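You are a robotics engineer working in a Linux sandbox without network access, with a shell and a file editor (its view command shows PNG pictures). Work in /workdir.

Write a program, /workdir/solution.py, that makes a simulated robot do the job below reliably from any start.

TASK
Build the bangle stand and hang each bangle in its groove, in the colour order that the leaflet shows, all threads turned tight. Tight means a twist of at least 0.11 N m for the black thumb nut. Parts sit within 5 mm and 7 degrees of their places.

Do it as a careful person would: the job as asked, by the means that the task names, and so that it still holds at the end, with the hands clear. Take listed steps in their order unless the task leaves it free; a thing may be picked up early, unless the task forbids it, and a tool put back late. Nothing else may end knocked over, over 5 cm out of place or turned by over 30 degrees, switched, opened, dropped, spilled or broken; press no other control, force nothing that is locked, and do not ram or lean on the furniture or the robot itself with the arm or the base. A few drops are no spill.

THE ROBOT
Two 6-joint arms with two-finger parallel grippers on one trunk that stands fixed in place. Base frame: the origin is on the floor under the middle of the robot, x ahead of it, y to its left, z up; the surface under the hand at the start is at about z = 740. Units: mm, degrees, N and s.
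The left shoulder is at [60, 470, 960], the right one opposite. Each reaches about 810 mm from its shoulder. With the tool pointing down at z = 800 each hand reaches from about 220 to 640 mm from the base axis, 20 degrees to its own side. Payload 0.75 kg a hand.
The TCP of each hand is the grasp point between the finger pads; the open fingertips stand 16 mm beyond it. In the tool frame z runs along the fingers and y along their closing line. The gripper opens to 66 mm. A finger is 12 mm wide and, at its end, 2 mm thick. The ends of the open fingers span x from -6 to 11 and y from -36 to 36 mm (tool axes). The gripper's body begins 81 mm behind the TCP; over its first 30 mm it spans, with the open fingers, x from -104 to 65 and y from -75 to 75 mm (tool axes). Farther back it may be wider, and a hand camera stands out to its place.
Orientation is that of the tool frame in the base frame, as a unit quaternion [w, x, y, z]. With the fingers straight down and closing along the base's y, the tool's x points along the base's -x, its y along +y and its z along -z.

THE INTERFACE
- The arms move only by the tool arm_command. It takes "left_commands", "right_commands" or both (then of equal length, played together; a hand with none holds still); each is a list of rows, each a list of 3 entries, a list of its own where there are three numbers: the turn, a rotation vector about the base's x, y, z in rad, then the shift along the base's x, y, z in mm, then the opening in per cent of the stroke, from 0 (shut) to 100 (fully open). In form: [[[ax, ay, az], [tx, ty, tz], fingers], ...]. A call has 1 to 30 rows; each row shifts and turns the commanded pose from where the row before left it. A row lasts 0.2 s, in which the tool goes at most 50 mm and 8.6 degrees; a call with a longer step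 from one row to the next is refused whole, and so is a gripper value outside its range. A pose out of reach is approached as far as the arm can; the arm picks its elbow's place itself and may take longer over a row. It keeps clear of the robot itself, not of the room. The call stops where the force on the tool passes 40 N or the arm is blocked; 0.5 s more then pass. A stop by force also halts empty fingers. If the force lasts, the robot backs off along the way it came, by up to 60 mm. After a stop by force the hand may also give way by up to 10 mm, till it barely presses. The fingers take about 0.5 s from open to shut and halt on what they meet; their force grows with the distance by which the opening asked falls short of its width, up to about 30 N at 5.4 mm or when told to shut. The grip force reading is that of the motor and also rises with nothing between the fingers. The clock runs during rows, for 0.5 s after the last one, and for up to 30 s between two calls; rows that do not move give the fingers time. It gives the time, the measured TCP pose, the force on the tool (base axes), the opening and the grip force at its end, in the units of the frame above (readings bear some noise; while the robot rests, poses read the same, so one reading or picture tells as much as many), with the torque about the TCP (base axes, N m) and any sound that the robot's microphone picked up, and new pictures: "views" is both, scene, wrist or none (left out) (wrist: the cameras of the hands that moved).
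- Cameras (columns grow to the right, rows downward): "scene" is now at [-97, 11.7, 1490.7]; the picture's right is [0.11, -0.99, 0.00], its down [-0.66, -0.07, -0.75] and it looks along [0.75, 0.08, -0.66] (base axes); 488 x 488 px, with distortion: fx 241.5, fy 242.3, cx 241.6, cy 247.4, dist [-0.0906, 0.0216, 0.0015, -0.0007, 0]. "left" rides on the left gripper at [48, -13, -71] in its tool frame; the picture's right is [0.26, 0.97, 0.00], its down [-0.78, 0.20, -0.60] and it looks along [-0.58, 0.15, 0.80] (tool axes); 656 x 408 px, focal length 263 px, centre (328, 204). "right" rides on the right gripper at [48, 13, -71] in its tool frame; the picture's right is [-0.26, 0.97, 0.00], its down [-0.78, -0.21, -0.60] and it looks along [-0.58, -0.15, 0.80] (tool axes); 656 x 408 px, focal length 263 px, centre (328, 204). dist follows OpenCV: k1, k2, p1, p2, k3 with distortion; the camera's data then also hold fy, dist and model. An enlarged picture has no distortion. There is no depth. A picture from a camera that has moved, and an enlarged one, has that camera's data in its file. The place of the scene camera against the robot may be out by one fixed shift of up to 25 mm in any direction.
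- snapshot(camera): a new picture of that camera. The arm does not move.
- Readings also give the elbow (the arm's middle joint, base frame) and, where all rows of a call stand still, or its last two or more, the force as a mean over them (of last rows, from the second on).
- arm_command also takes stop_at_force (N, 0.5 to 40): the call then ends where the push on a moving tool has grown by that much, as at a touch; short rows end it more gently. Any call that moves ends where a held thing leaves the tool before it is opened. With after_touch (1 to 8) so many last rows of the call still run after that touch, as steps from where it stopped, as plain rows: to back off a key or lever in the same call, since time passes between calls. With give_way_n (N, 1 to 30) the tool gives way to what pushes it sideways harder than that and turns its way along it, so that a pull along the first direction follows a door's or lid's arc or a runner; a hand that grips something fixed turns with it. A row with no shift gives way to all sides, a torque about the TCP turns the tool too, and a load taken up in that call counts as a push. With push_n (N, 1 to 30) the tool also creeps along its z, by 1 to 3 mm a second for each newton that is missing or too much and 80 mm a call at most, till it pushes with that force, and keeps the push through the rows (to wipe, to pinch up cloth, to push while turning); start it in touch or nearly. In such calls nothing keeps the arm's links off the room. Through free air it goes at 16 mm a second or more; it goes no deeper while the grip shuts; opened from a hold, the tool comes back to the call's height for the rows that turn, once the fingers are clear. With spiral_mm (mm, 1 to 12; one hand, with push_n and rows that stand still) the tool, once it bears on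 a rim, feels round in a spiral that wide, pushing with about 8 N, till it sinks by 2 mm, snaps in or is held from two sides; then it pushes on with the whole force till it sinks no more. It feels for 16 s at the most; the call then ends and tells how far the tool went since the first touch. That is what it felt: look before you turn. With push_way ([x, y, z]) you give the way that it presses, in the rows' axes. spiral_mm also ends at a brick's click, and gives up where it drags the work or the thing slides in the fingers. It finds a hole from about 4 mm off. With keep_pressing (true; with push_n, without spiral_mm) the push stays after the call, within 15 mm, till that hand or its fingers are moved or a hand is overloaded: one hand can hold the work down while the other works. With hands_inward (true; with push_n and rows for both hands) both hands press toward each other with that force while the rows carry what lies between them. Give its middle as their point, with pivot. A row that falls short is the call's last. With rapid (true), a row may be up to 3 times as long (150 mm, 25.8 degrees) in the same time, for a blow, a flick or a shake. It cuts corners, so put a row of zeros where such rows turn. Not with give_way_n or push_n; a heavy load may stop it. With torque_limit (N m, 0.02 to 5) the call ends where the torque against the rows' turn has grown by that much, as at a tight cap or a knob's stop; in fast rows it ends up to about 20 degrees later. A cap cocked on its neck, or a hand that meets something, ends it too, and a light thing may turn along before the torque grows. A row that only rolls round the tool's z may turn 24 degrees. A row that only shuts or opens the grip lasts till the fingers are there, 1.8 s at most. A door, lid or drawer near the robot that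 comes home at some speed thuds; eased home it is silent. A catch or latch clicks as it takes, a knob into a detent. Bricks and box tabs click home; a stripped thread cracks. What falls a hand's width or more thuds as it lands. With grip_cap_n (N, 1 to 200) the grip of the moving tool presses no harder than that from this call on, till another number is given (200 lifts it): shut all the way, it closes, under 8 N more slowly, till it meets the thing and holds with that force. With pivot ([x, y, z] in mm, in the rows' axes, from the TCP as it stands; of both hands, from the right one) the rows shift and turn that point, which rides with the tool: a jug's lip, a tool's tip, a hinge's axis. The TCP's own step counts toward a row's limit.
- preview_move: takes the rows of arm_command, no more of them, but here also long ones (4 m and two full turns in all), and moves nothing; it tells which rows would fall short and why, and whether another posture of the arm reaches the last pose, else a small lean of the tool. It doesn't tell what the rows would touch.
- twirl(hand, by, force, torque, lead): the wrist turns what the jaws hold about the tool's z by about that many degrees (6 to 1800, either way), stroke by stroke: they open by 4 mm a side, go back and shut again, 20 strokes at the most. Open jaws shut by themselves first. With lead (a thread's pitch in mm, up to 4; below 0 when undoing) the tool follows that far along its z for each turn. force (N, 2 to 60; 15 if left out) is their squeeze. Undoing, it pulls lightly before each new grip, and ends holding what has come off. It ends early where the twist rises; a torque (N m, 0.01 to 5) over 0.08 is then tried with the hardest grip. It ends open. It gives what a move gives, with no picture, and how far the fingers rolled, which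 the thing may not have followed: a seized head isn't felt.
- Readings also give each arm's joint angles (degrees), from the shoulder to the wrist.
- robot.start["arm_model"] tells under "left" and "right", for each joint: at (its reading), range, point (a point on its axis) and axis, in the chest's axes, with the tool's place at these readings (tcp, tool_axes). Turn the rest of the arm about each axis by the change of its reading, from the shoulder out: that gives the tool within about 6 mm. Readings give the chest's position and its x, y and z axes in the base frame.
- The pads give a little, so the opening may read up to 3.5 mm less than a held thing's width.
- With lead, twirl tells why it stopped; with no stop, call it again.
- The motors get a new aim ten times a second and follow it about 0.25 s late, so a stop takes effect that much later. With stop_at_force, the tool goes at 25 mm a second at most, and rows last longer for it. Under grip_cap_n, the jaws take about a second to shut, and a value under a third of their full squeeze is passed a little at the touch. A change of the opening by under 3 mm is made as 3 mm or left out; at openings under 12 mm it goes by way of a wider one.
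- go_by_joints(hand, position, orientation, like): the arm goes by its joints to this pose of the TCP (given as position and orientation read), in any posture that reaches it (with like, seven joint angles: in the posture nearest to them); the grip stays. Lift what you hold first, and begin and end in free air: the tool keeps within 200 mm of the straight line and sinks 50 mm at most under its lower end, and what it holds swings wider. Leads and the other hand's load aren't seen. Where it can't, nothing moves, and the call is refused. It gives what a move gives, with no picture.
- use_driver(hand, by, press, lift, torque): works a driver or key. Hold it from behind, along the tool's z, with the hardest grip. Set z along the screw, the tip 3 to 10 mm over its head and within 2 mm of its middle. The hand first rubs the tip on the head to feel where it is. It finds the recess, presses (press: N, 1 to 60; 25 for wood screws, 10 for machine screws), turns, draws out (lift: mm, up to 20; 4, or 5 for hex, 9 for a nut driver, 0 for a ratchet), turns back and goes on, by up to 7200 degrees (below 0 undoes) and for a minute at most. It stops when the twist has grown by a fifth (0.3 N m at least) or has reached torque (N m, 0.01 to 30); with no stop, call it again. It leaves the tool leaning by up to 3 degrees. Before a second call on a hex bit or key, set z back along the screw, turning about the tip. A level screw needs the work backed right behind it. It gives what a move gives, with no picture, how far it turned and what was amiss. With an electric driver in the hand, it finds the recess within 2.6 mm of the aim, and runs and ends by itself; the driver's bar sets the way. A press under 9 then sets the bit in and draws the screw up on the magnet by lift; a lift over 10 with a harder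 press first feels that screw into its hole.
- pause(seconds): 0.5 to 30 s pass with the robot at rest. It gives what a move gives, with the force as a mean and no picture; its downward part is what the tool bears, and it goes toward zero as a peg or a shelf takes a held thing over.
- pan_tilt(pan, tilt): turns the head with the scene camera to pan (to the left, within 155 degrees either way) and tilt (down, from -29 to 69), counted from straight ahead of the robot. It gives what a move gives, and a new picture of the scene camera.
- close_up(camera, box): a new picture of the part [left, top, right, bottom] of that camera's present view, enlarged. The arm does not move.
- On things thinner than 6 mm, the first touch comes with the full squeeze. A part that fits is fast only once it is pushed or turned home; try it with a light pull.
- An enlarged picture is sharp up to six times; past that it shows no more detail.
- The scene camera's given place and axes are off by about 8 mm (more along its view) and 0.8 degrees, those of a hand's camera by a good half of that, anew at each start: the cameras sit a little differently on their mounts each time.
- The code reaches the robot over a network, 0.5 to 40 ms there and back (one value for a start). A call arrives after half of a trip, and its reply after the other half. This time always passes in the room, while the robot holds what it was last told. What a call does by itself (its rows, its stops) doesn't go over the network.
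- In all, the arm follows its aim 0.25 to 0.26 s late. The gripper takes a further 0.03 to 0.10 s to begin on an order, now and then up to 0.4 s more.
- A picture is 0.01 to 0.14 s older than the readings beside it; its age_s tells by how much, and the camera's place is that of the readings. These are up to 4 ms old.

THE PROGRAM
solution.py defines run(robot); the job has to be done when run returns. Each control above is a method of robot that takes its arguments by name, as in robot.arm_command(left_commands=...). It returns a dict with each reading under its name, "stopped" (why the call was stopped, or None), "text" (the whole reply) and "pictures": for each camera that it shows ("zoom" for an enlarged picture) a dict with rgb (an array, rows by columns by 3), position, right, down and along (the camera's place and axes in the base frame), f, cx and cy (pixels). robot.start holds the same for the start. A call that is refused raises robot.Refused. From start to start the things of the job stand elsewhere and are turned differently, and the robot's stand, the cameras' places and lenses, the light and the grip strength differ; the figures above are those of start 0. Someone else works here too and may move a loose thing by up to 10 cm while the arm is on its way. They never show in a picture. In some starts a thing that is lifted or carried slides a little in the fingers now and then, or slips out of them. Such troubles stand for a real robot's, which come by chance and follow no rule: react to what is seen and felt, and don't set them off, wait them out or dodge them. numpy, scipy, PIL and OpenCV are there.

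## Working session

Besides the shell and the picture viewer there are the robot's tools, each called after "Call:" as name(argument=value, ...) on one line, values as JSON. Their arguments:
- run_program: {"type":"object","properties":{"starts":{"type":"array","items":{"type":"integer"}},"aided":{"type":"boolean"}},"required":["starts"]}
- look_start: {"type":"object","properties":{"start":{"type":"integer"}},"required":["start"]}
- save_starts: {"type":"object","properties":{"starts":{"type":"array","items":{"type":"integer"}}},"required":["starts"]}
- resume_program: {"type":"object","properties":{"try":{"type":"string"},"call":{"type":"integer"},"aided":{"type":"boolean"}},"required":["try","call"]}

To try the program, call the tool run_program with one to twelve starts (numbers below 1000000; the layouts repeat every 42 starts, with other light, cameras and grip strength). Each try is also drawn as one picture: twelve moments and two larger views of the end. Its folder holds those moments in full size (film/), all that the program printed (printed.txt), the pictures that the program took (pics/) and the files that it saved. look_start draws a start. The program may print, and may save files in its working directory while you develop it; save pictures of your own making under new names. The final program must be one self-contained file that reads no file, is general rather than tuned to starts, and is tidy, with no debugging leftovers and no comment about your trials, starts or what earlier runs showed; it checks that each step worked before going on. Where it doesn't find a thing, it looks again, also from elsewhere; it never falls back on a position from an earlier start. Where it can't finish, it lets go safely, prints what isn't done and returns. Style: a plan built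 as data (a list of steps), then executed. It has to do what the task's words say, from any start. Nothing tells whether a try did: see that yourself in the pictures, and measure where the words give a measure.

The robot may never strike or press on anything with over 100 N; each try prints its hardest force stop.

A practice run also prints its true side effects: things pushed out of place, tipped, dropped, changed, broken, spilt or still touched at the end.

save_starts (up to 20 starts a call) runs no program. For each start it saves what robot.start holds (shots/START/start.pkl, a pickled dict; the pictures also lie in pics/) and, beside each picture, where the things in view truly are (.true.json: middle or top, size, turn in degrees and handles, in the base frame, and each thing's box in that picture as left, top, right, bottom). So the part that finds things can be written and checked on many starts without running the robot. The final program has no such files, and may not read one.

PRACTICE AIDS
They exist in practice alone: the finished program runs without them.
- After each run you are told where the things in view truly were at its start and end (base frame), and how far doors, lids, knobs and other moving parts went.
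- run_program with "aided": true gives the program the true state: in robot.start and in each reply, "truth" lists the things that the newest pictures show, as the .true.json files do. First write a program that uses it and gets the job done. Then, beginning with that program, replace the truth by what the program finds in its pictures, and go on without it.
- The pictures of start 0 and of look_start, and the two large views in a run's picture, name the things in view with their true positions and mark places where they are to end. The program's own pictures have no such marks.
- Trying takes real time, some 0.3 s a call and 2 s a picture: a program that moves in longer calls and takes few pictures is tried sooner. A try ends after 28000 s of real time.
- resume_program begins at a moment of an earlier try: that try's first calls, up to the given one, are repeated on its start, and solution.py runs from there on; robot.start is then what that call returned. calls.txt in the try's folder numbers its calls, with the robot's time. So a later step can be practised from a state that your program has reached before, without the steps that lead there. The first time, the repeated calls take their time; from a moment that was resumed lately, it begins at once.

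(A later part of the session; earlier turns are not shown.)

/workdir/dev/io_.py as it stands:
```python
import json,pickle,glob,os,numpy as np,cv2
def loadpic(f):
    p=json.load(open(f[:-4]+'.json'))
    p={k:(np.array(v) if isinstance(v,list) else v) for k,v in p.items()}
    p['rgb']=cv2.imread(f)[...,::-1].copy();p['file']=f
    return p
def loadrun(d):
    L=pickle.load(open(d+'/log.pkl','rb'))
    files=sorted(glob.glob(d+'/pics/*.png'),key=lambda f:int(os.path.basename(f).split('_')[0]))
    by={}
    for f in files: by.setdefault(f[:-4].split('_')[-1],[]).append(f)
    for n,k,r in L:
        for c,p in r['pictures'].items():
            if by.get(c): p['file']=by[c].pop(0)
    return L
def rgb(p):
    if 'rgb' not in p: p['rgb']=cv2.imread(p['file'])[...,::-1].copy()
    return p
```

```bash
cd /workdir; cat src/60_bench.py
```

```text
# --------------------------------------------------------------- the bench

ON_TABLE = spread([0.02, 0.02, 4], [8, 8, 0.05])
LOOSE = spread([3, 3, 5], [4, 4, 3])
OWN_SLACK, WATCHER_SLACK, HEAD_SLACK = spread(0.4, 1.3), spread(0.3, 1.0), spread(0.15, 0.7)
SURE, LIKELY, POSSIBLE = 1.28, 1.15, 0.75      # scores of a find: its likeness and the share of its outline, added
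WORK_AREA = np.array([[x, y, TABLE] for x in (200, 850) for y in (-560, 560)])


def square(centre, half, height=0.0):
    return centre + np.array(list(product((-half, half), (-half, half), (0, height))))


def is_darker(colour):
    light = colour.min(-1)
    return light < 0.6 * np.percentile(light, 80)


def brightening(grey):
    rise = np.log((np.roll(grey, -2, 1) + 10) / (np.roll(grey, 2, 1) + 10))
    return rise * (np.roll(grey, -3, 1) > 0.6 * np.percentile(grey, 80))


def dark_line(grey):
    return 1 - grey / np.maximum(np.minimum(np.roll(grey, 2, 1), np.roll(grey, -2, 1)), 30)


class Part:
    """A part of the job. pose is None while it is lost, and seen is where it last was; place is where it is mounted."""

    def __init__(self, name, seen):
        self.name, self.kind, self.shape = name, KINDS[name], KINDS[name].shape
        self.pose, self.seen, self.place = None, seen, None

    def lose(self, seen):
        self.pose, self.seen, self.place = None, seen, None


class Bench:
    """The robot, and what it knows of the things on the table."""

    def __init__(self, robot):
        self.head, self.arms = Head(robot), []
        self.arms += [Arm(robot, hand, self.arms) for hand in SIDE]
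        self.foot = Part("foot", WORK_AREA.mean(0))
        self.parts, self.fixtures, self.edge, self.watchers = [self.foot], [], None, set()

    def other(self, arm):
        return next(other for other in self.arms if other is not arm)

    def arm_near(self, point):
        return min(self.arms, key=lambda arm: norm(arm.shoulder - point))

    def mounted(self, name):
        return next((part for part in self.parts if part.place == name), None)

    def target(self, name):
        return self.mounted(PLACES[name].parent).pose @ PLACES[name].offset

    def things(self, *without):
        without += tuple(arm.load for arm in self.arms)
        return self.fixtures + [(part.shape, part.pose) for part in self.parts
                                if part.pose is not None and part not in without]

    def ground(self, point):
        """The height of what there is to lie on at a point."""
        for shape, pose in self.things():
            if shape in (TRAY, FOOT) and (np.abs(put(inv(pose), point)[:2]) < shape.corners[2, :2]).all():
                return pose[2, 3]
        return TABLE

    # Getting about

    def space(self, arm, *without):
        return Space(self.things(*without) + self.other(arm).bodies())

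    def travel(self, arm, pose, margin=20.0):
        """Go to a pose by a clear way. If the other arm is in that way, it is parked first."""
        arm.goal, end, other = pose, arm.joints_for(pose), self.other(arm)
        if not within_range(end):
            raise Trouble(f"the {arm.hand} arm cannot reach {pose[:3, 3].round()}")
        roomy = min(Space(other.bodies()).gap(*body, False) for body in moving_bodies(arm, end)) > 35
        path = route(self.space(arm), arm, end, margin) if roomy or pose is PARK[arm.hand] else None
        if path is None and pose is not PARK[arm.hand]:
            self.park(other)
            path = route(self.space(arm), arm, end, margin)
        if path is None:
            raise Trouble(f"the {arm.hand} arm has no clear way to {pose[:3, 3].round()}")
        self.watchers.discard(arm)
        arm.follow(path).go()

    def viewpoint(self, arm, target, options):
        """The first pose that is open to an arm, of those from which its camera sees a target below its fingers."""
        space = self.space(arm)
        for azimuth, elevation, distance in options:
            pose = tool_pose([0, 0, 0], azimuth + 180, 74 - elevation)
            eye = target + distance * (np.cos(rad(elevation)) * heading(azimuth) + np.sin(rad(elevation)) * EZ)
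            pose[:3, 3] = eye - put(pose, arm.mount[:3, 3])
            q = arm.joints_for(pose)
            if within_range(q, 6) and min(space.gap(*body) for body in moving_bodies(arm, q)) > 30:
                return pose
        raise Trouble(f"the {arm.hand} camera has nowhere to look from")

    def watch(self, arm):
        """Set an idle arm's camera where it sees the stand from the side, under the other hand."""
        if arm in self.watchers:
            return
        side, along = -SIDE[arm.hand], yaw_of(self.foot.pose[:3, 0])

        def cost(option):
            azimuth, elevation, distance = option
            blocked = max(0, 28 - abs(wrap(2 * (azimuth - along))) / 2)
            return abs(side * azimuth - 105) / 20 + blocked / 5 + abs(elevation - 30) / 8 + abs(distance - 420) / 60

        options = sorted(product(side * np.arange(75, 146, 10), (30, 38, 46), (350, 390, 420, 460)), key=cost)
        arm.opening = FULL_OPENING
        self.travel(arm, self.viewpoint(arm, put(self.foot.pose, [16, 0, 80]), options))
        self.locate_foot()
        arm.sight(FOOT, self.foot.pose, self.things(self.foot) + self.other(arm).bodies())
        self.watchers.add(arm)

    def park(self, *arms):
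        for arm in arms:
            if apart(arm.pose, PARK[arm.hand])[0] > 40:
                self.travel(arm, PARK[arm.hand])

    # Looking

    def look(self, camera, points, margin=25.0, slack=EXACT):
        view = camera.look(points, margin)
        view.slack = slack
        for arm in self.arms:
            for shape, pose in arm.bodies() if arm is not camera else []:
                view.cover(shape, pose, 1.5)
        return view

    def views(self, arm, points, margin):
        """Views from a working arm's own camera, the head and the other arm, if that is watching."""
        cameras = [(arm, OWN_SLACK), (self.head, HEAD_SLACK)]
        cameras += [(watcher, WATCHER_SLACK) for watcher in self.watchers if watcher is not arm]
        return [self.look(camera, points, margin, slack) for camera, slack in cameras]

    def search_foot(self, doubt):
        """A fit of the foot from scratch, with its holes and its slot where the picture is dark."""
        middle = shift(500 if self.edge is None else self.edge[0, 3] + 270, 0, FOOT_TOP - 6)
        score, rough = find_rectangle(self.look(self.head, WORK_AREA, 0), is_wood, FOOT_HALF + 2, 200, 24,
                                      middle, (220, 300), 4.0, range(0, 180, 4))
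        view, others = self.look(self.head, put(rough, FOOT.corners), 30), self.things(self.foot)
        pose = Guess(FOOT, shift(z=6) @ rough, doubt).fit([view], others, (24, 12, 6)).pose
        marks = [[x, 0, 0] for x in HOLE_X.values()] + [[SLOT_X, y, 0] for y in (-24, 0, 24)]
        pose = min((pose, pose @ turned(z=180)), key=lambda p: sample(view.image, view.project(put(p, marks))).mean())
        guess = Guess(FOOT, pose, doubt).fit([view], others, (8, 4, 3, 3))
        if score < 0.3 or guess.share < 0.55:
            raise Trouble("the foot is not in sight")
        return guess

    def locate_foot(self, expected=None):
        """Look whether the foot is where it should be, else search for it. What is mounted on it goes along."""
        expected = self.foot.pose if expected is None else expected
        view, others = self.look(self.head, put(expected, FOOT.corners), 20), self.things(self.foot)
        if view.shows(view.project(put(expected, FOOT.points))).mean() < 0.3:
            return
        starts = [expected @ level([x, y, 0], yaw) for yaw, x, y in product((0, -7, 7), (0, -14, 14), (0, -14, 14))]
        guess = best_fit((Guess(FOOT, start, ON_TABLE).fit([view], others, (14, 10, 5, 2)) for start in starts), 0.6)
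        if guess.share < 0.45:
            guess = self.search_foot(ON_TABLE)
        motion = level(guess.pose[:3, 3] * [1, 1, 0] + FOOT_TOP * EZ, yaw_of(guess.pose[:3, 0])) @ inv(self.foot.pose)
        if not near(motion @ self.foot.pose, self.foot.pose, 0.8, 0.4):
            for part in self.parts:
                if part.place:
                    part.pose = motion @ part.pose

    def identify(self, part, view, spot, reach, starts=()):
        """The score and the pose of the best fit of a part in a view, lying within reach of a spot."""
        others, kind = self.things(part), part.kind
        centre = np.r_[spot[:2], self.ground(spot)]
        starts = list(starts) + [pose for _, pose in search(view, part.shape, kind.rests, centre, reach, others)]
        starts += [pose @ kind.flip for pose in starts if kind.flip is not None]
        guesses = [Guess(part.shape, pose, LOOSE).fit([view], others, (8, 4, 2)) for pose in starts]
        guesses = [guess for guess in guesses if guess.count > 12 and self.vacant(part, guess.pose)]
        if not guesses:
            return 0.0, None
        counts = np.array([guess.count for guess in guesses])
        scores = likeness(view, part.shape, [guess.pose for guess in guesses], others) + [g.share for g in guesses]
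        best = (scores + 0.3 * counts / counts.max() + [hollowness(view, g.shape, g.pose) for g in guesses]).argmax()
        return scores[best], guesses[best].pose

    def vacant(self, part, pose):
        """Whether a loose part at this pose would have its middle clear of all other things."""
        middle = put(pose, [part.shape.middle])
        return bool(part.place) or all(shape.gap(put(inv(place), middle)) > 1 for shape, place in self.things(part))

    def find(self, part, camera, centre, reach):
        """Search a square of the table for a part, with a closer look at whatever may be it."""
        centre, best, spots = np.r_[centre[:2], (TABLE + TRAY_FLOOR) / 2], (LIKELY, None), []
        view = self.look(camera, square(centre, reach, 30), 10)
        for _, rough in search(view, part.shape, part.kind.rests, centre, reach, self.things(part), 6):
            spot = put(rough, part.shape.middle)
            if best[0] < SURE and self.vacant(part, rough) and all(norm(spot - seen) > 12 for seen in spots):
                close = self.look(camera, put(rough, part.shape.corners), 25)
                best = max(best, self.identify(part, close, spot, 20), key=first)
                spots.append(spot)
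        part.pose = best[1]
        return part.pose is not None

    def find_from_above(self, part, centre):
        arm, target = self.arm_near(centre), np.r_[centre[:2], TABLE]
        azimuths = yaw_of(arm.shoulder - centre) + np.array([0, -30, 30])
        with suppress(Trouble):
            self.travel(arm, self.viewpoint(arm, target, product(azimuths, (75, 65, 55, 45), (330, 400))))
            if self.find(part, arm, centre, 140):
                return True
        self.park(arm)
        return False

    def seek(self, part):
        """Find a lost part, with the head and with the hands' cameras: near where it was, then all over."""
        self.park(*self.arms)
        self.locate_foot()
        tiles = [np.array([self.edge[0, 3] + x, y, TABLE]) for x in (130, 380) for y in (-390, -130, 130, 390)]
        tiles.sort(key=lambda tile: norm(tile - part.seen))
        for spots in ([part.seen], tiles):
            if (any(self.find(part, self.head, spot, 150) for spot in spots)
                    or any(self.find_from_above(part, spot) for spot in spots[:4])):
                return

    def sight_part(self, arm, part):
        """Where an arm's own camera sees a part that it is about to take."""
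        middle = put(part.pose, part.shape.middle)
        view = self.look(arm, put(part.pose, part.shape.corners), 18)
        starts = [shift(*view.pose[:3, :2] @ offset) @ part.pose for offset in product((0, -3.5, 3.5), repeat=2)]
        guess = best_fit((Guess(part.shape, start, LOOSE).fit([view], self.things(part), (10, 6, 3, 2))
                          for start in starts), 0.75)
        if guess.share > 0.5 and (part.kind.flip is None or part.place):
            return guess.pose
        score, pose = self.identify(part, view, middle, 25, [guess.pose])
        if pose is None or score < POSSIBLE and guess.share < 0.5:
            part.lose(middle)
            raise Trouble(f"the {part.name} is no longer where it was")
        return likest(part.kind, pose, part.pose)

    def supports(self, name):
        """Guesses of the mounted parts by which a place is told."""
        names = [PLACES[name].parent] + [name.replace("nut", "roll")] * (PLACES[name].part == "nut")
        doubts = {"foot": spread([0.02, 0.02, 0.5], [1, 1, 0.05]), "post": spread([1.5, 1.5, 1.5], 0.6), "roll": spread(2, 2)}
        parts = [self.mounted(support) for support in names]
        return parts, [Guess(part.shape, part.pose, doubts[part.name.split()[-1]]) for part in parts]

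    def measure(self, arm, part, pose, name, doubt):
        """Fit a part near a place, together with what carries that place, in all cameras at once.

        Returns its guess, and the motion that takes true places to those of the arm's own camera.
        """
        parts, guesses = self.supports(name)
        guess = Guess(part.shape, pose, doubt, put(pose, part.shape.middle))
        entry = put(self.target(name), part.shape.corners[part.shape.corners[:, 2].argmin()] * EZ)
        points = np.vstack([put(pose, part.shape.corners), square(entry, 16, 20)])
        drifts = match([guess] + guesses, self.views(arm, points, 14), self.things(part, *parts), (16, 16, 8, 4, 2))
        for support, fitted in zip(parts, guesses):
            if fitted.share > 0.3:
                support.pose = fitted.pose
        return guess, drifts[0]

    def measure_load(self, arm, name):
        guess, _ = self.measure(arm, arm.load, arm.pose @ arm.held, name, spread(2.5, 2.5))
        if guess.share < 0.4:
            view = self.look(arm, put(guess.start, guess.shape.corners), 25)
            pose = Guess(guess.shape, guess.start, spread(10, 6), arm.pose[:3, 3]).fit([view], (), (30, 20, 10, 5, 3)).pose
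            guess, _ = self.measure(arm, arm.load, pose, name, spread(2.5, 2.5))
        if guess.share < 0.25:
            raise Trouble(f"the {arm.load.name} is not seen in the {arm.hand} hand")
        arm.held = inv(arm.pose) @ guess.pose

    def misfit(self, name):
        """How far the part in a place is from it, in mm and degrees."""
        part, target = self.mounted(name), self.target(name)
        return apart(likest(part.kind, part.pose, target), target)

    def glimpse(self, arm, part):
        """Whether a part shows near where it should be, when looked at from close by."""
        middle = put(part.pose, part.shape.middle)
        azimuths = yaw_of(arm.shoulder - middle) + np.array([0, -35, 35, -70, 70])
        self.travel(arm, self.viewpoint(arm, middle, product(azimuths, (55, 40, 70), (200, 260, 330))))
        view = self.look(arm, put(part.pose, part.shape.corners), 30)
        guesses = [Guess(part.shape, part.pose @ shift(y=y), spread(5, 5)).fit([view], self.things(part), (14, 8, 4, 2))
                   for y in (0, -10, 10, -20, 20)]
        best = max(guesses, key=lambda guess: guess.count)
        part.pose = best.pose if best.share > 0.4 else part.pose
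        return best.share > 0.4

    def inspect(self, arm, name):
        """Measure the part in a place anew. Returns the motion from true places to those of the arm's camera."""
        part = self.mounted(name)
        guess, drift = self.measure(arm, part, part.pose, name, spread(3, 3))
        if guess.share < 0.3 and not self.glimpse(arm, part):
            part.lose(part.pose[:3, 3])
            raise Trouble(f"the {part.name} is not in its place")
        if guess.share < 0.3:
            return IDENTITY
        part.pose = likest(part.kind, guess.pose, self.target(name))
        return drift
```

```bash
cd /workdir; head -c 29000 src/70_skills.py
```

```text
# ------------------------------------------------------------ getting ready

def clear_view(bench):
    for arm in bench.arms:
        arm.follow(paced(arm, [arm.q, arm.joints_for(PARK[arm.hand])])).go()


def level_head(bench):
    """Find the foot, and correct the head's height and tilt so that the foot lies level on the table."""
    seen = bench.search_foot(spread([1, 1, 4], 20)).pose
    upright = turn_about(bench.head.pose[:3, 3], np.cross(seen[:3, 2], EZ))
    correction = shift(z=FOOT_TOP - (upright @ seen)[2, 3]) @ upright
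    bench.head.pose, seen = correction @ bench.head.pose, correction @ seen
    bench.foot.pose, bench.foot.place = level(seen[:3, 3], yaw_of(seen[:3, 0])), "foot"


def find_tray(bench, overview, side):
    """A tray's pose, from its dark floor and then its wooden rim, and a view of it."""
    _, rough = find_rectangle(overview, is_darker, TRAY_HALF, 200, 25, shift(470, 300 * side, TRAY_FLOOR),
                              (150, 110), 4.0, range(-24, 25, 6))
    view = bench.look(bench.head, square(rough[:3, 3], 150, 60), 20)
    _, pose = find_rectangle(view, is_wood, TRAY_HALF, 6, 6, level(rough[:3, 3]), 60, 2.0, range(-24, 25, 2))
    score, pose = find_rectangle(view, is_wood, TRAY_HALF, 5, 5, pose, 6, 1.5, np.arange(-1.5, 2, 0.5))
    if score < 0.1:
        raise Trouble("a tray is not in sight")
    return pose


def find_leaflet(overview, tray):
    """The leaflet stands behind a tray: its lower edge is a dark line, and its print is busy."""
    _, pose = find_line(overview, shift(tray[0, 3] + 240, tray[1, 3] + 40, TABLE), (110, 150), range(-12, 26), dark_line)
    colour, valid = overview.plan(pose @ turned(y=-75) @ shift(x=140), (110, 400), 4.0)
    busy = (np.abs(np.diff(colour.mean(-1), axis=1)).clip(0, 8) * valid[:, 1:]).mean(1)
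    return pose @ shift(y=4 * np.convolve(busy, np.ones(100), "same").argmax() - 400)


def fill_slots(bench, parts, slots):
    """Tell which of these parts stands in which slot of a holder."""
    view = bench.look(bench.head, np.vstack([put(slot, part.shape.corners) for slot in slots for part in parts]), 15)
    scores = np.array([likeness(view, part.shape, slots, bench.things()) for part in parts])
    for row, column in zip(*linear_sum_assignment(-scores)):
        parts[row].pose = slots[column]
    for part in parts:
        guess = Guess(part.shape, part.pose, spread(2, [2, 2, 1])).fit([view], bench.things(part), (6, 3, 2))
        part.pose = guess.pose if guess.share > 0.2 else None


def survey(bench):
    overview = bench.look(bench.head, WORK_AREA, 0)
    left, right = (find_tray(bench, overview, side) for side in (1, -1))
    _, bench.edge = find_line(overview, shift((left + right)[0, 3] / 2 - 220, 0, TABLE), (80, 300), range(-4, 5), brightening)
    bench.fixtures = [(TRAY, left), (POST_HOLDER, left), (TRAY, right), (RACK, right), (SIGN_HOLDER, right),
                      (LEAFLET, find_leaflet(overview, right))]
    trays = {"post": left, "roll": left, "bangle": right, "nut": right, "sign": right}
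    bench.parts = [bench.foot] + [Part(place.part, trays[place.part.split()[-1]][:3, 3]) for place in PLACES.values()]
    for family, slots in (("post", POST_SLOTS), ("bangle", RACK_SLOTS), ("sign", SIGN_SLOTS)):
        fill_slots(bench, [part for part in bench.parts if part.name.endswith(family)],
                   [trays[family] @ slot for slot in slots])
    for part in bench.parts:
        if part.pose is None:
            bench.find(part, bench.head, part.seen, 230)


def calibration_poses(bench, arm):
    """Poses in which a hand's camera sees the foot, with the joints as different as may be."""
    space, toward = bench.space(arm), yaw_of(bench.foot.pose[:3, 3] - arm.shoulder)
    for swing, tilt, height in ((0, 0, 1010), (-65, 12, 960), (-50, -22, 930), (0, 30, 900),
                                (55, -20, 960), (70, 20, 990), (20, -10, 900), (-25, 35, 1000),
                                (30, 35, 950), (-35, 25, 880), (10, 20, 1060)):
        pose = tool_pose([0, 0, height], toward + swing, tilt)
        eye, sight = put(pose, arm.mount[:3, 3]), pose[:3, :3] @ unit([-0.33, 0, 1])
        pose[:2, 3] = (bench.foot.pose[:3, 3] - eye - sight * (FOOT_TOP - eye[2]) / sight[2])[:2]
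        for nearer in range(0, 200, 10):
            option = shift(*-nearer * heading(toward)) @ pose
            q = arm.joints_for(option)
            if within_range(q, 8) and min(space.gap(*body) for body in moving_bodies(arm, q)) >= ROOMY:
                yield option
                break


def calibrate(bench, hand):
    """Learn where an arm and its camera truly are, from views of its fingers and of the foot."""
    arm = next(arm for arm in bench.arms if arm.hand == hand)
    for number, pose in enumerate(islice(calibration_poses(bench, arm), 7)):
        bench.travel(arm, pose, 40.0)
        if number == 0:
            arm.sight_fingers()
        bench.locate_foot()
        arm.sight(FOOT, bench.foot.pose, bench.things(bench.foot))
    bench.park(arm)
    if sum(q is not None for q, *_ in arm.sights) < 4:
        raise Trouble(f"the {hand} camera does not see the foot")


def reach_in(arm, tool, grasp, force=FULL_GRIP):
    """Close in on a grasp from the standoff, and shut the jaws on it."""
    for back, step in ((13, 15), (0, 5)):
        pose = tool @ shift(z=-back)
        arm.line(pose, step).go().settle(pose, within=1.3, turn_within=1.5, tries=3)
    width = arm.grip(force)
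    if not -min(2.5, 0.7 * grasp.width) < width - grasp.width < (3 if grasp.lean is IDENTITY else 7):
        let_go(arm, grasp.opening)
        raise Trouble(f"the {arm.hand} hand closed to {width:.0f} mm instead of {grasp.width:.0f}")


def let_go(arm, opening, back=STANDOFF):
    """Take all strain off, open the jaws and draw back."""
    arm.load = None
    arm.relax().jaws(opening).go(free=False)
    poses = [arm.pose @ shift(z=-share * back) for share in (1, 0.7, 0.4)]
    arm.line(next((pose for pose in poses if within_range(arm.joints_for(pose))), arm.pose), 10).go()


def slide_foot(bench, arm, grasp, path):
    """Pull the foot along a path. It trails the soft arm, so each pull is reckoned from where it has got to."""
    bench.park(bench.other(arm))
    arm.opening = grasp.opening
    bench.travel(arm, bench.foot.pose @ grasp.pose @ shift(z=-STANDOFF))
    planned = bench.foot.pose
    bench.locate_foot()
    guess = Guess(FOOT, bench.foot.pose, spread(1, 3)).fit([arm.look()], bench.things(bench.foot))
    if guess.share < 0.4 or apart(planned, bench.foot.pose)[0] > 8:
        raise Trouble("the foot is no longer where it was")
    reach_in(arm, guess.pose @ grasp.pose, grasp)
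    hold, lead = inv(bench.foot.pose) @ arm.pose, bench.foot.pose
    for goal in path[1:-1:2] + 5 * path[-1:]:
        before, lead, grip = lead, goal @ inv(bench.foot.pose) @ lead, inv(arm.pose) @ bench.foot.pose
        count = int(max(np.divide(apart(before, lead), (10, 5)))) + 1
        joints = [arm.joints_for(blend(before, lead, (i + 1) / count) @ hold) for i in range(count)]
        if not all(within_range(q) for q in joints) or not near(lead, goal, 50, 25):
            break
        trailing = arm.follow(joints).go(free=False).pose @ grip
        bench.locate_foot(level(np.r_[trailing[:2, 3], FOOT_TOP], yaw_of(trailing[:3, 0])))
        if near(bench.foot.pose, path[-1], 4, 2):
            break
    let_go(arm, grasp.opening)


def bring_foot(bench):
    """Slide and turn the foot to where both arms can work over it."""
    for part in bench.parts:
        if part.pose is None:
            bench.seek(part)
    for done in range(6):
        bench.locate_foot()
        floor = FootMap(bench)
        for arm, grasp, region, goal in floor.strokes(0.7 * done ** 2):
            tool = bench.foot.pose @ grasp.pose
            if tightness(Space(bench.things(bench.foot)), arm, [tool, tool @ shift(z=-STANDOFF)], grasp.opening) < np.inf:
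                slide_foot(bench, arm, grasp, floor.path(region, goal))
                break
        else:
            return


# ---------------------------------------------------------------- assembly

def pick_visit(bench, arm, part, pose):
    way = part.kind.lift * EZ if part.kind.gates or not part.place else 8 * EZ
    return Visit(Space(bench.things(part)), arm, pose, way, part.kind.symmetries, part.kind.grasps, taking=True)


def place_visit(bench, arm, part, name, grasps):
    end, start = put(target := bench.target(name), way_in(name))
    return Visit(Space(bench.things(part)), arm, frame(target[:3, :3], end), start - end,
                 part.kind.symmetries, grasps, tilt=0 if part.kind.gates else 30)


def direct_choice(bench, part, pose, name):
    """The best way to take a part at a pose and bring it to a place without letting go."""
    return min((choose(pick_visit(bench, arm, part, pose), place_visit(bench, arm, part, name, part.kind.grasps))
                for arm in bench.arms), key=first)


def stepping_stones(bench, name):
    """Free places of the same sort, where a post or a roll can be taken anew by either hand."""
    return [other for other, place in PLACES.items()
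            if other != name and other.endswith(name.split()[-1]) and other.endswith(("post", "roll"))
            and bench.mounted(place.parent) and not bench.mounted(other)]


def best_move(bench, part, name):
    """The cost of bringing a part to its place, and the grasp and the place to begin with."""
    choice = direct_choice(bench, part, part.pose, name)
    moves = [(choice.cost, part, choice, name)]
    for stone in stepping_stones(bench, name) if choice.cost > 8 else ():
        choice = direct_choice(bench, part, part.pose, stone)
        if choice.arm:
            onward = direct_choice(bench, part, bench.target(stone) @ shift(z=part.kind.stop), name)
            moves.append((choice.cost + onward.cost + 2, part, choice, stone))
    return min(moves, key=first)


def free_rests(bench, part):
    """Poses in which a part can be put down with room around it, those nearest to the stand first."""
    space, trays = Space(bench.things(part)), [pose[1, 3] for shape, pose in bench.fixtures if shape is TRAY]
    spots = [np.array([bench.edge[0, 3] + x, y, 0])
             for x in range(45, 330, 40) for y in np.arange(min(trays) - 170, max(trays) + 100, 40)]
    spots = [spot + bench.ground(spot) * EZ for spot in spots if bench.ground(spot) < FOOT_TOP and spot[1] > WALL_Y + 90]
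    spots.sort(key=lambda spot: norm((spot - bench.foot.pose[:3, 3])[:2] * [2, 1]))
    for (rest, yaws), spot in product(part.kind.rests, spots):
        steady = np.ptp(put(rest, part.shape.corners)[:, 2]) < 40
        for yaw in range(0, int(yaws[-1]) + 1, 60) if steady else ():
            pose = level(spot, yaw) @ shift(*-put(rest, part.shape.middle)[:2]) @ rest
            corners = put(pose, part.shape.corners)
            if (corners[:, 0].min() > bench.edge[0, 3] + 15 and space.gap(part.shape, shift(z=14) @ pose) > 13
                    and all(bench.ground(corner) == spot[2] for corner in corners[::5])):
                yield pose


def take(bench, part, choice):
    arm, grasp = choice.arm, choice.grasp
    bench.watch(bench.other(arm))
    planned = part.pose @ choice.symmetries[0]
    part.pose, arm.opening = planned, grasp.opening
    bench.travel(arm, planned @ grasp.pose @ grasp.lean @ shift(z=-STANDOFF))
    part.pose = seen = bench.sight_part(arm, part)
    if not near(seen, planned, 14, 20):
        raise Trouble(f"the {part.name} lies otherwise than it seemed")
    tool, lift = seen @ grasp.pose @ grasp.lean, part.kind.lift if part.kind.gates or not part.place else 8
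    try:
        reach_in(arm, tool, grasp, FULL_GRIP if grasp.lean is IDENTITY else 8)
    except Trouble:
        if not part.place:
            part.lose(seen[:3, 3])
        raise
    arm.load, arm.held, arm.grasp = part, inv(grasp.pose), grasp
    if apart(arm.line(shift(z=lift) @ tool, 10).go(free=False).pose, shift(z=lift) @ tool)[0] > 11:
        arm.line(tool, 10).go(free=False)
        let_go(arm, grasp.opening)
        raise Trouble(f"the {part.name} does not come free")
    part.place = None
    if arm.squeeze != FULL_GRIP:
        arm.grip()


def put_down(bench, arm, pose=None):
    """Set the held part down: at a pose, or wherever there is room."""
    part, grasp = arm.load, arm.grasp._replace(pose=inv(arm.held))
    for pose in free_rests(bench, part) if pose is None else [pose]:
        choice = choose(Visit(bench.space(arm), arm, shift(z=1) @ pose, 30 * EZ, part.kind.symmetries, [grasp]), effort=60)
        if choice.arm:
            tool = pose @ choice.symmetries[0] @ grasp.pose
            bench.travel(arm, shift(z=30) @ tool)
            arm.line(shift(z=6) @ tool, 8).go().settle(shift(z=6) @ tool, within=2, turn_within=2, tries=2)
            arm.push(tool, -2 * EZ, tool[:3, 3])
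            part.pose = pose
            return let_go(arm, grasp.opening)
    raise Trouble(f"there is no room to put the {part.name} down")


def detour(bench, parts, name):
    """Put a part down in a pose from which it can go to its place; failing that, in another way than it lies."""
    options = []
    for part in parts:
        picks = [pick for arm in bench.arms if choose(pick := pick_visit(bench, arm, part, part.pose)).arm]
        goals = [place_visit(bench, arm, part, goal, part.kind.grasps)
                 for goal in [name] + stepping_stones(bench, name) for arm in bench.arms]
        for pose in free_rests(bench, part) if picks else ():
            rests = [Visit(pick.space, pick.arm, shift(z=1) @ pose, 30 * EZ, pick.symmetries, pick.grasps) for pick in picks]
            choice = min((choose(pick, rest, effort=100) for pick, rest in zip(picks, rests)), key=first)
            if choice.arm:
                again = {arm: pick_visit(bench, arm, part, pose) for arm in bench.arms}
                onward = min(choose(again[goal.arm], goal, effort=150).cost for goal in goals)
                changed = apart(likest(part.kind, pose, part.pose), part.pose)[1] > 40
                options.append((choice.cost + min(onward, 50 if changed else 100), part, choice, pose))
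                if onward < 7 or sum(option[0] < 50 for option in options) > 12:
                    break
    if not options:
        raise Trouble(f"the {parts[0].name} cannot be taken where it lies")
    _, part, choice, pose = min(options, key=first)
    take(bench, part, choice)
    put_down(bench, choice.arm, pose)


def fetch(bench, name):
    """Have a part for a place in a hand, and return that arm."""
    for _ in range(5):
        holder = next((arm for arm in bench.arms if arm.load), None)
        if holder:
            return holder
        finished = list(takewhile(name.__ne__, PLACES))
        parts = [part for part in bench.parts if part.name == PLACES[name].part and part.place not in finished]
        for part in parts:
            if part.pose is None:
                bench.seek(part)
        parts = [part for part in parts if part.place == name] or [part for part in parts if part.pose is not None]
        if not parts:
            raise Trouble(f"the {PLACES[name].part} is nowhere to be seen")
        _, part, choice, goal = min((best_move(bench, part, name) for part in parts), key=first)
        if not choice.arm:
            detour(bench, parts, name)
            continue
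        take(bench, part, choice)
        if goal != name:
            seat(bench, choice.arm, goal)
    raise Trouble(f"there is no way to bring the {PLACES[name].part} to its place")


class Fitting:
    """A held part on its way into a place. Points are given in the place's frame, for the part's origin."""

    def __init__(self, bench, arm, name):
        self.bench, self.arm, self.name, self.kind = bench, arm, name, arm.load.kind
        self.end, self.start = way_in(name)
        self.symmetry = inv(likest(self.kind, arm.pose @ arm.held, bench.target(name))) @ arm.pose @ arm.held

    def tool(self, point):
        return self.bench.target(self.name) @ shift(*point) @ self.symmetry @ inv(self.arm.held)

    def where(self):
        return put(inv(self.bench.target(self.name)), (self.arm.pose @ self.arm.held)[:3, 3])

    def measure(self):
        self.bench.measure_load(self.arm, self.name)

    def settle(self, point, **options):
        tip = point + EZ * self.kind.shape.corners[:, 2].min() * bool(self.kind.gates)
        return self.arm.settle(self.tool(point), put(self.bench.target(self.name), tip), **options)

    def under_way(self):
        """Whether the part is between the start of its way and the end, or on its roll."""
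        way, here = self.start - self.end, self.where() - self.end
        along = here @ unit(way)
        upright = apart(self.symmetry, inv(self.bench.target(self.name)) @ self.arm.pose @ self.arm.held)[1] < 10
        return upright and -25 < along < norm(way) - 10 and norm(here - along * unit(way)) < 15

    def approach(self):
        """Bring the part to the start of its way in, and see how it sits in the hand there."""
        if self.under_way():
            return self.measure()
        for _ in range(3):
            self.bench.locate_foot()
            grasp = self.arm.grasp._replace(pose=inv(self.arm.held))
            choice = choose(place_visit(self.bench, self.arm, self.arm.load, self.name, [grasp]))
            if not choice.arm:
                put_down(self.bench, self.arm)
                raise Trouble("the part cannot be brought to its place as it is held")
            self.symmetry = choice.symmetries[0]
            planned = self.tool(self.start)
            self.bench.travel(self.arm, planned)
            self.bench.watch(self.bench.other(self.arm))
            self.bench.locate_foot()
            self.measure()
            if near(self.tool(self.start), planned, 12, 7):
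                return

    def enter(self, gate):
        """Line the part up just over a gate and ease it in; if it lands on the rim, try a little to the side."""
        for offset in [0 * EX] * 2 + [0.9 * heading(yaw) for yaw in (0, 180, 90, 270)]:
            self.arm.line(self.tool((gate + 4) * EZ), 6).go()
            self.settle((gate + 3) * EZ, within=1.2, weights=(1, 1, 0.6), tries=3)
            self.measure()
            self.settle(offset + (gate + 1.5) * EZ, within=0.5, turn_within=1.0, weights=(1, 1, 0.35))
            self.settle(offset + (gate - 5) * EZ, within=0.6, turn_within=1.5, weights=(1, 1, 0.4), tries=4, free=False)
            if self.where()[2] < gate - 3:
                return
        raise Trouble(f"the {self.arm.load.name} does not go in")

    def insert(self):
        for gate in self.kind.gates:
            if self.where()[2] > gate - 4:
                self.enter(gate)
        for force, rock, enough in ((4, 0 * EX, 2), (9, 1.5 * EX, 2.5), (9, -1.5 * EX, 3),
                                    (12, 1.5 * EY, 3.5), (12, -1.5 * EY, 4)):
            tip = self.bench.target(self.name)[:3, 3]
            self.arm.line(self.tool(self.end), 4).go(free=False)
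            self.arm.push(turn_about(tip, rad(rock)) @ self.tool(self.end), -force * EZ, tip)
            self.measure()
            if self.where()[2] < self.end[2] + enough:
                return
            if self.where()[2] > self.kind.gates[-1] - 2:
                break
        raise Trouble(f"the {self.arm.load.name} does not go home")

    def thread(self):
        """Pass a bangle over its roll, clear of it, and lower it into the groove."""
        if not self.under_way():
            self.arm.line(self.tool(self.start), 10).go()
            self.settle(self.start, within=2.0, turn_within=2.5, tries=3)
        self.arm.line(self.tool(self.end), 10).go()
        self.measure()
        self.settle(self.end - 3 * EZ, within=1.5, turn_within=1.5, tries=3)
        self.settle(5.5 * EZ, within=1.2, turn_within=1.5, tries=3, free=False)


def mount(bench, name):
    if PLACES[name].part != "nut" or not bench.mounted(name):
        seat(bench, fetch(bench, name), name)


def seat(bench, arm, name):
    """Put the held part in a place, let go, and see that it sits there."""
    part, fitting = arm.load, Fitting(bench, arm, name)
    fitting.approach()
    fitting.insert() if part.kind.gates else fitting.thread()
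    part.pose, part.place = bench.target(name) @ shift(z=part.kind.stop), name
    let_go(arm, arm.grasp.opening)
    bench.inspect(arm, name)
    if part.kind.stop:
        if not on_stud(bench, name):
            raise Trouble(f"the {name} has not stayed on its stud")
        return
    distance, angle = bench.misfit(name)
    if distance > 4.2 or angle > 5.5:
        raise Trouble(f"the {name} sits {distance:.1f} mm and {angle:.1f} degrees from its place")


def on_stud(bench, name):
    """Whether a nut is on its stud. There the thread has caught it, so that it cannot be lifted off."""
    nut = bench.mounted(name)
    if norm(put(inv(bench.target(name)), nut.pose[:3, 3])[:2]) > 4.5:
        nut.place = None
    return nut.place == name


NUT_OPENING, NUT_DEPTH = 35, 3.5
TIGHT, IDLE_TORQUE = 0.11, 0.07     # N m: what a nut needs, and the most that the wrist reads of its own friction


def turning_range(bench, nut):
    """The arm, the slant and the range of yaws with which a nut is best turned."""
    space, options = Space(bench.things(nut)), [(np.inf,)]
    for tilt, arm in product(sorted(range(-24, 25, 6), key=abs), bench.arms):
        if (tilt / 9) ** 2 > min(options, key=first)[0]:
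            break
        yaws = yaw_of(nut.pose[:3, 3] - arm.shoulder) + np.arange(150, -151, -15)
        tools = np.array([[pinch(nut.pose[:3, 3], yaw, tilt, NUT_DEPTH) @ shift(z=z) for z in (6, -24)] for yaw in yaws])
        costs = reach_cost(arm, tools[:, 0, :3, 3] - (HAND + 6) * tools[:, 0, :3, 2])
        costs = np.array([cost if cost == np.inf else cost + tightness(space, arm, pair @ shift(z=-3), NUT_OPENING)
                          for cost, pair in zip(costs, tools)])
        runs, count = ndimage.label(costs < np.inf)
        for run in range(1, count + 1):
            if (runs == run).sum() > 3:
                span = np.ptp(yaws[runs == run])
                options.append((400 / span + (tilt / 9) ** 2 + 0.3 * costs[runs == run].mean(), arm, tilt, yaws[runs == run]))
    if len(options) == 1:
        raise Trouble("no arm can turn the nut")
    _, arm, tilt, yaws = min(options, key=first)
    return arm, tilt, np.linspace(yaws[0], yaws[-1], int(np.ptp(yaws) / 19) + 2)


def stroke(arm, tools, **options):
    """Turn a nut through tool poses, and come back with open jaws.

    Returns the share of the way that was made, and the twist at its end; that is None if the nut was missed.
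    """
    if apart(arm.pose, tools[0])[0] > 8:
        arm.line(tools[0], 6).go()
    arm.settle(tools[0], within=1.5, turn_within=2.0, tries=3)
    joints = [arm.joints_for(tool) for tool in tools]
    if not all(within_range(q) for q in joints):
        raise Trouble("the nut is out of reach")
    try:
        arm.jaws(0).follow(joints[1:], rapid=True).go(free=False, rapid=True, **options)
        torque = arm.moment[2] if arm.width > 15 else None
    except Stopped:
        torque = np.inf
    made = norm(joints - arm.q, axis=1).argmin()
    arm.relax().jaws(NUT_OPENING).follow(joints[:max(made, 1)][::-1], rapid=True).go(rapid=True)
    return made / (len(joints) - 1), torque


def tighten(bench, name):
    """Run a nut down in long strokes till it resists; then try it in a short one, till the fingers slip on it."""
    mount(bench, name)
    nut = bench.mounted(name)
    arm, tilt, yaws = turning_range(bench, nut)
    bench.watch(bench.other(arm))
    arm.opening = NUT_OPENING
    bench.travel(arm, pinch(nut.pose[:3, 3], yaws[0], tilt, NUT_DEPTH) @ shift(z=-24))
    turns, looked, resists, tight = 0.0, -np.inf, False, 0
    for _ in range(int(THREAD * 360 / np.ptp(yaws)) + 10):
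        if turns - looked > 2:
            bench.locate_foot()
            drift, looked = bench.inspect(arm, name), turns
            left = put(inv(bench.target(name)), nut.pose[:3, 3])[2]
            if tight and left < 2.2:
                return let_go(arm, NUT_OPENING, 30)
            if tight > 1 or not on_stud(bench, name):
                break
            # The post wobbles in its hole, so the hand aims at the middle of that play.
            seat = put(drift, np.r_[put(bench.foot.pose, on_foot(name)[:3, 3])[:2], bench.target(name)[2, 3]])
        way = yaws[:3] if resists else yaws
        heights = np.clip(left - (turns - looked) - (way[0] - way) / 360, 0, STUD)
        tools = [pinch(seat + height * EZ, yaw, tilt, NUT_DEPTH) for height, yaw in zip(heights, way)]
        share, torque = stroke(arm, tools, **{} if resists else {"torque_limit": TIGHT})
        turns += share * np.ptp(way) / 360
        slipped = resists and torque is not None and TIGHT + IDLE_TORQUE < torque < np.inf
        resists, tight = torque is not None and torque > TIGHT + IDLE_TORQUE, tight + slipped
        if slipped or torque is None:
            looked = -np.inf
    let_go(arm, NUT_OPENING, 30)
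    raise Trouble(f"the {name} does not run down")


def review(bench):
    """Look over the bangles once more, and hang anew any that has left its groove."""
    for name, place in PLACES.items():
        if not KINDS[place.part].gates:
            if bench.mounted(name):
                for arm in bench.arms:
                    bench.watch(arm)
                bench.inspect(bench.arm_near(bench.target(name)[:3, 3]), name)
            if not bench.mounted(name) or max(np.divide(bench.misfit(name), (4.5, 6.5))) > 1:
                mount(bench, name)


def rest_hands(bench):
    for arm in bench.arms:
        if arm.load:
            put_down(bench, arm)
    bench.park(*bench.arms)


def recover(bench):
    """After trouble: note what has been dropped, and take empty hands away from whatever they are at."""
    for arm in bench.arms:
        arm.cancel()
        arm.failures.append(arm.goal)
        if arm.load and not arm.holds():
            arm.load.lose((arm.pose @ arm.held)[:3, 3])
            arm.load = None
        if not arm.load and bench.fixtures and bench.space(arm).gap(*arm.bodies()[0]) < 8:
            let_go(arm, max(arm.opening, arm.width + 12))
```

```bash
cd /workdir; tail -c +29001 src/70_skills.py; echo ------; cat dev/trial.py; echo -----; cat dev/rp.py; echo ----; cat dev/nutset.py
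```

```text
------
"dev: runs the plan with logging"
import sys,os,time,pickle,traceback;sys.path.insert(0,'/workdir/dev')
os.environ['OMP_NUM_THREADS']=os.environ['OPENBLAS_NUM_THREADS']='1'
import lib
from lib import *
from rec import Rec
cv2.setNumThreads(1)
S={'rb':None,'n':0,'step':'','matches':[]}
def say(*a): print(f"  {S['rb'].calls():4d}",*a,flush=True)
def r1(v): return np.round(np.asarray(v,float),1).tolist()
def name_of(shape): return next((n for n,k in KINDS.items() if k.shape is shape),None) or next((n for n in('TRAY','POST_HOLDER','RACK','SIGN_HOLDER','LEAFLET') if getattr(lib,n) is shape),'?')
def wrapm(cls,name):
    def deco(f):
        old=getattr(cls,name);setattr(cls,name,lambda *a,**k:f(old,*a,**k))
    return deco
@wrapm(View,'__init__')
def _(old,self,p,pose,white): old(self,p,pose,white);self.call=S['rb'].calls();self.meta=({k:p[k] for k in('f','cx','cy')},white)
@wrapm(lib,'match')
def _(old,guesses,views,others=(),reaches=(12,6,3,2)):
    d=old(guesses,views,others,reaches);S['last']=(guesses,views,others,d)
    S['matches'].append((S['step'],next(n for n in (sys._getframe(i).f_code.co_name for i in range(2,9)) if n not in('fit','<listcomp>','_','<lambda>','<genexpr>','best_fit')),[(name_of(g.shape),g.start,g.doubt,g.about,g.pose,g.share,g.count) for g in guesses],[(v.call,v.meta,v.pose,v.slack,np.packbits(v.blind[::4,::4])) for v in views],[(name_of(s),p) for s,p in others if name_of(s)!='?'],reaches,d))
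    return d
def overlay(tag):
    guesses,views,others,d=S['last'];ims=[]
    for v,m in zip(views,d):
        items=[(g.shape,m@g.pose) for g in guesses];ims.append(cv2.resize(draw(v,items,others=[(s,m@p) for s,p in others]),None,fx=408/v.size[1],fy=408/v.size[1],interpolation=cv2.INTER_AREA))
    cv2.imwrite(f"o{S['rb'].calls():04d}_{tag}.jpg",np.hstack(ims),[1,88])
@wrapm(Bench,'measure')
def _(old,self,arm,part,pose,name,doubt):
    g,d=old(self,arm,part,pose,name,doubt);G,_,_,D=S['last'];T=self.target(name);rel=inv(T)@likest(part.kind,g.pose,T)
    say('measure',[(round(float(x.share),2),int(x.count)) for x in G],'chg',r1(apart(g.pose,pose)),'at',r1(rel[:3,3]),r1(deg(rotvec(rel))),'drift',[r1(norm(put(m,g.about)-g.about)) for m in D],'par',r1(apart(G[1].pose,G[1].start)));overlay(name.replace(' ','_'));return g,d
@wrapm(Bench,'sight_part')
def _(old,self,arm,part):
    P=part.pose;seen=old(self,arm,part);G,V,O,D=S['last'];g=Guess(part.shape,seen,EXACT).fit(V,O,(2,))
    say('sight_part',r1(put(seen,part.shape.middle)-put(P,part.shape.middle)),r1(apart(seen,P)[1]),round(g.share,2),g.count);overlay('take');return seen
@wrapm(Bench,'find')
def _(old,self,part,cam,c,reach):
    r=old(self,part,cam,c,reach);say('find',part.name,r1(c),r and (r1(part.pose[:3,3]),r1(part.pose[2,:3])));return r
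@wrapm(Bench,'identify')
def _(old,self,part,view,spot,reach,starts=()):
    r=old(self,part,view,spot,reach,starts);say('  identify',part.name,r1(spot),round(r[0],2));return r
@wrapm(Bench,'locate_foot')
def _(old,self,expected=None):
    P=self.foot.pose;old(self,expected);g=S['last'][0][0]
    if self.foot.pose is not P or g.share<.6: say('foot',r1(self.foot.pose[:2,3]),r1(yaw_of(self.foot.pose[:3,0])),round(g.share,2),'vs expected',r1(apart(self.foot.pose,P if expected is None else expected)))
@wrapm(Arm,'sight')
def _(old,self,*a):
    P=self.pose;ok=old(self,*a);g=S['last'][0][0];res=[]
    for q,rd,m,i in self.sights:
        c,_=self.camera_slopes(q,rd);res.append(r1(apart(m,c)))
    say('sight',self.hand,ok,round(g.share,2),g.count,'chg',r1(apart(P,self.pose)),'res',res if len(res)==8 else res[-1:]);return ok
@wrapm(Arm,'settle')
def _(old,self,pose,point=None,**k):
    c=S['rb'].calls();local=np.zeros(3) if point is None else put(inv(pose),point);m0=twist(pose@inv(self.pose),put(self.pose,local))
    ok=old(self,pose,point,**k);m=twist(pose@inv(self.pose),put(self.pose,local))
    if S['rb'].calls()>c: say('settle',r1(-m0[3:]),'->',r1(-m[3:]),r1(deg(norm(m[:3]))),'n',S['rb'].calls()-c,'' if ok else 'NO')
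    return ok
@wrapm(Arm,'go')
def _(old,self,free=True,**o):
    r=old(self,free,**o)
    if o.get('rapid') and not free: say('stroke w',self.width,'Mz',self.moment[2],'off',r1((self.pose-self.links_at(S['end']) [-1])[:3,3]))
    return r
@wrapm(lib,'stroke')
def _(old,arm,tools,**o):
    c=len(S['rb'].log);r=old(arm,tools,**o);say('stroke',len(tools),r,[x[2].get('stopped') for x in S['rb'].log[c:] if x[2].get('stopped')]);return r
@wrapm(Arm,'follow')
def _(old,self,path,rapid=False): S['end']=path[-1];return old(self,path,rapid)
@wrapm(Arm,'grip')
def _(old,self,*a): w=old(self,*a);say('grip',w);return w
@wrapm(Bench,'travel')
def _(old,self,arm,pose,*a):
    t=time.process_time();old(self,arm,pose,*a);say('travel',arm.hand,r1(pose[:3,3]),'tilt',round(angle_between(pose[:3,2],-EZ)),'q',deg(arm.q).round().astype(int).tolist(),'off',r1((arm.pose-pose)[:3,3]))
@wrapm(lib,'slide_foot')
def _(old,bench,arm,grasp,path):
    say('slide',arm.hand,r1(grasp.pose[:3,3]),'to',r1(path[-1][:2,3]),r1(yaw_of(path[-1][:3,0])),len(path));old(bench,arm,grasp,path)
@wrapm(lib,'turning_range')
def _(old,bench,nut): r=old(bench,nut);say('turning',r[0].hand,r[1],r1(r[2][[0,-1]]));return r
def picture(b,tag):
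    v=b.head.look(np.vstack([square(p[:3,3],140) for s,p in b.fixtures if s is TRAY]),0);cv2.imwrite(f'{tag}.jpg',draw(v,[t for t in b.things() if t[0] is not RACK],sc=2.5))
def find_mark(start,marks):
    import re
    best=[]
    for m in marks:
        txt=open('/workdir/runs/'+m.split('/')[0]+('/log.txt' if int(m[:3])>36 else '/printed.txt')).read();i=int(m.split('_')[-1][:-4])
        best.append((abs(int(re.search(r'== %d .*sim (\d+)'%(i+1),txt).group(1))-start['t']),m))
    print(sorted(best));assert min(best)[0]<2;return min(best)[1]
def trial(steps=None,mark=None,attempts=5,budget=4500):
    def run(robot):
        rb=S['rb']=Rec(robot);t0=time.time();lib.ATTEMPTS=attempts
        first_step=0;out=sys.stdout;sys.stdout=open('log.txt','w')
        if robot.start['t']<1: b=Bench(rb)
        else:
            path=find_mark(robot.start,mark);b=rb.load(path);first_step=int(path.split('_')[-1][:-4])+1;print('resumed',path)
            for a in b.arms: a.arms=b.arms;a.goal=getattr(a,'goal',IDENTITY);a.failures=[]
        try:
            for i,st in enumerate(PLAN+[LAST_STEP]):
                if i<first_step or steps and not steps(i,st): continue
                S['step']=st.title;t=next((r['t'] for _,_,r in rb.log[::-1] if 't' in r),0);print(f'== {i} {st.title} (call {rb.calls()}, sim {t:.0f}, real {time.time()-t0:.0f}, cpu {time.process_time():.0f})',flush=True)
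                ok=carry_out(b,st,robot.Refused)
                if st.action is survey and ok: picture(b,'survey')
                if not ok:
                    print('GAVE UP');S['bad']=S.get('bad',0)+1
                    if S['bad']>2 or not(i==6 or i>=13): break
                    with suppress(Trouble): recover(b);rest_hands(b)
                if time.time()-t0>budget: print('OUT OF TIME');break
                rb.mark(str(i),b)
        except Exception: traceback.print_exc(file=sys.stdout)
        finally: rb.save();pickle.dump(S['matches'],open('matches.pkl','wb'))
        print('real',round(time.time()-t0),flush=True);sys.stdout=out
        L=open('log.txt').read().split('\n');print('\n'.join([l[:130] for l in L if l[:1] not in(' ','=','')][-8:]))
    return run
-----
"dev: replay of the matches of a real run"
import sys,pickle;sys.path.insert(0,'/workdir/dev')
import lib
from lib import *
from io_ import *
class Run:
    def __init__(s,name):
        s.dir='/workdir/runs/'+name;s.L=loadrun(s.dir);s.M=pickle.load(open(s.dir+'/matches.pkl','rb'))
        s.base=min([v[0] for m in s.M for v in m[3]] or [0]);s.base=0 if s.base<len(s.L) and s.base<10 else s.find_base()
    def find_base(s):
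        import re
        return int(re.search(r'\(call (\d+)',open(s.dir+('/log.txt' if int(s.dir.split('runs/')[1][:3])>36 else '/printed.txt')).read()).group(1))
    def pic(s,call):
        return rgb(dict(next(iter(s.L[call-s.base][2]['pictures'].values()))))
    def cam(s,call): return s.L[call-s.base][1]['camera']
    def view(s,v):
        call,(meta,white),pose,slack,blind=v;V=View(s.pic(call),pose,white);V.slack=slack;V.call=call;V.cam=s.cam(call)
        h,w=V.blind[::4,::4].shape;V.blind=cv2.resize(np.unpackbits(blind)[:h*w].reshape(h,w),tuple(V.size),interpolation=cv2.INTER_NEAREST);return V
    def shape(s,n): return KINDS[n].shape if n in KINDS else getattr(lib,n)
    def get(s,i):
        step,who,G,V,O,reaches,d=s.M[i]
        return [Guess(s.shape(g[0]),g[1],g[2],g[3]) for g in G],[s.view(v) for v in V],[(s.shape(n),p) for n,p in O],reaches
    def where(s,name=None,who=None,call=None,cam=None):
        return [i for i,m in enumerate(s.M) if (name is None or m[2][0][0].endswith(name)) and (who is None or m[1] in who.split()) and (call is None or call in [v[0] for v in m[3]]) and (cam is None or s.cam(m[3][0][0]) in cam)]
    def truth(s,call,name):
        for n,k,r in s.L[call-s.base::-1]:
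            t=r.get('truth');t=t.get('things',t) if isinstance(t,dict) else t
            f=[x for x in t or [] if name in x['name']]
            if f: return f
    def mark(s,i):
        from rec import Rec
        class R: start={};Refused=Exception
        rb=Rec(R());return rb.load(s.dir.split('runs/')[1]+f'/mark_{i}.pkl')
def show(G,V,O,D=None,H=408):
    return np.hstack([cv2.resize(draw(v,[(g.shape,m@g.pose) for g in G],others=[(s,m@p) for s,p in O]),None,fx=H/v.size[1],fy=H/v.size[1],interpolation=cv2.INTER_AREA) for v,m in zip(V,D or [IDENTITY]*len(V))])
def found(G,v,O,reach,D=IDENTITY,sc=1,only=None):
    im=cv2.resize(np.clip(v.image,0,255).astype(np.uint8)[...,::-1],None,fx=sc,fy=sc,interpolation=cv2.INTER_CUBIC)
    for n,p,k,f,nn,o in traces(G,v,D,O,reach):
        if only is not None and n!=only: continue
        for a,b,kk in zip(v.project(put(D@G[n].pose,p)),f,k):
            a,b=(tuple(np.round(((x+.5)*sc-.5)*8).astype(int)) for x in (a,b));c=[(0,0,255),(255,0,0),(0,255,0)][kk];cv2.line(im,a,b,c,1,cv2.LINE_AA,3);cv2.circle(im,b,10,c,-1,cv2.LINE_AA,3)
    return im
----
"dev: collects hand-camera views of loose nuts"
from rp import *
import glob,os
def collect():
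    out=[]
    for d in sorted(glob.glob('/workdir/runs/0*')):
        if int(os.path.basename(d)[:3])<34 or not os.path.exists(d+'/matches.pkl'): continue
        R=Run(os.path.basename(d));seen={}
        for i in R.where(name='nut',who='sight_part identify',cam=('left','right')):
            c=R.M[i][3][0][0]
            if R.M[i][1]=='sight_part' and c not in seen: seen[c]=i
        for c,i in seen.items():
            G,V,O,_=R.get(i);last=[j for j in R.where(name='nut',call=c)][-1]
            out.append((os.path.basename(d)[-3:]+f'@{c}',V[0],G[0].start,R.M[last][2][0][4],O))
    return out
def tile(v,pose,size=220,half=20,draw_pose=None):
    c=v.project(put(pose,[0,0,-2]));r=half*v.f/v.depth(pose[:3,3]);s=size/2/r
    M=np.array([[s,0,size/2-s*c[0]],[0,s,size/2-s*c[1]]]);im=cv2.warpAffine(v.image,M,(size,size),flags=cv2.INTER_AREA)
    im=(255*(np.clip(im,0,160)/160)**.55).astype(np.uint8)[...,::-1].copy()
    if draw_pose is not None:
        sh=KINDS['nut'].shape
        for p in v.project(put(draw_pose,sh.edges(sh.skins[0],put(inv(draw_pose),v.eye))[:,:3])): cv2.circle(im,tuple(np.round(M@[*p,1]).astype(int)),1,(0,0,255),-1)
    return im
def sheet(ims,cols):
    ims=ims+[0*ims[0]]*(-len(ims)%cols);return np.vstack([np.hstack(ims[i:i+cols]) for i in range(0,len(ims),cols)])
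if __name__=='__main__':
    D=collect();ims=[]
    for k,(n,v,st,P,O) in enumerate(D):
        im=tile(v,P,190);cv2.putText(im,f'{k} {n} z{P[2,2]:.1f}',(2,12),0,.42,(0,0,255),1);ims.append(im)
    cv2.imwrite('/tmp/v.jpg',sheet(ims,8));print(len(D))
```

```bash
cd /workdir; /tmp/py nutset.py
```

```text
30
```

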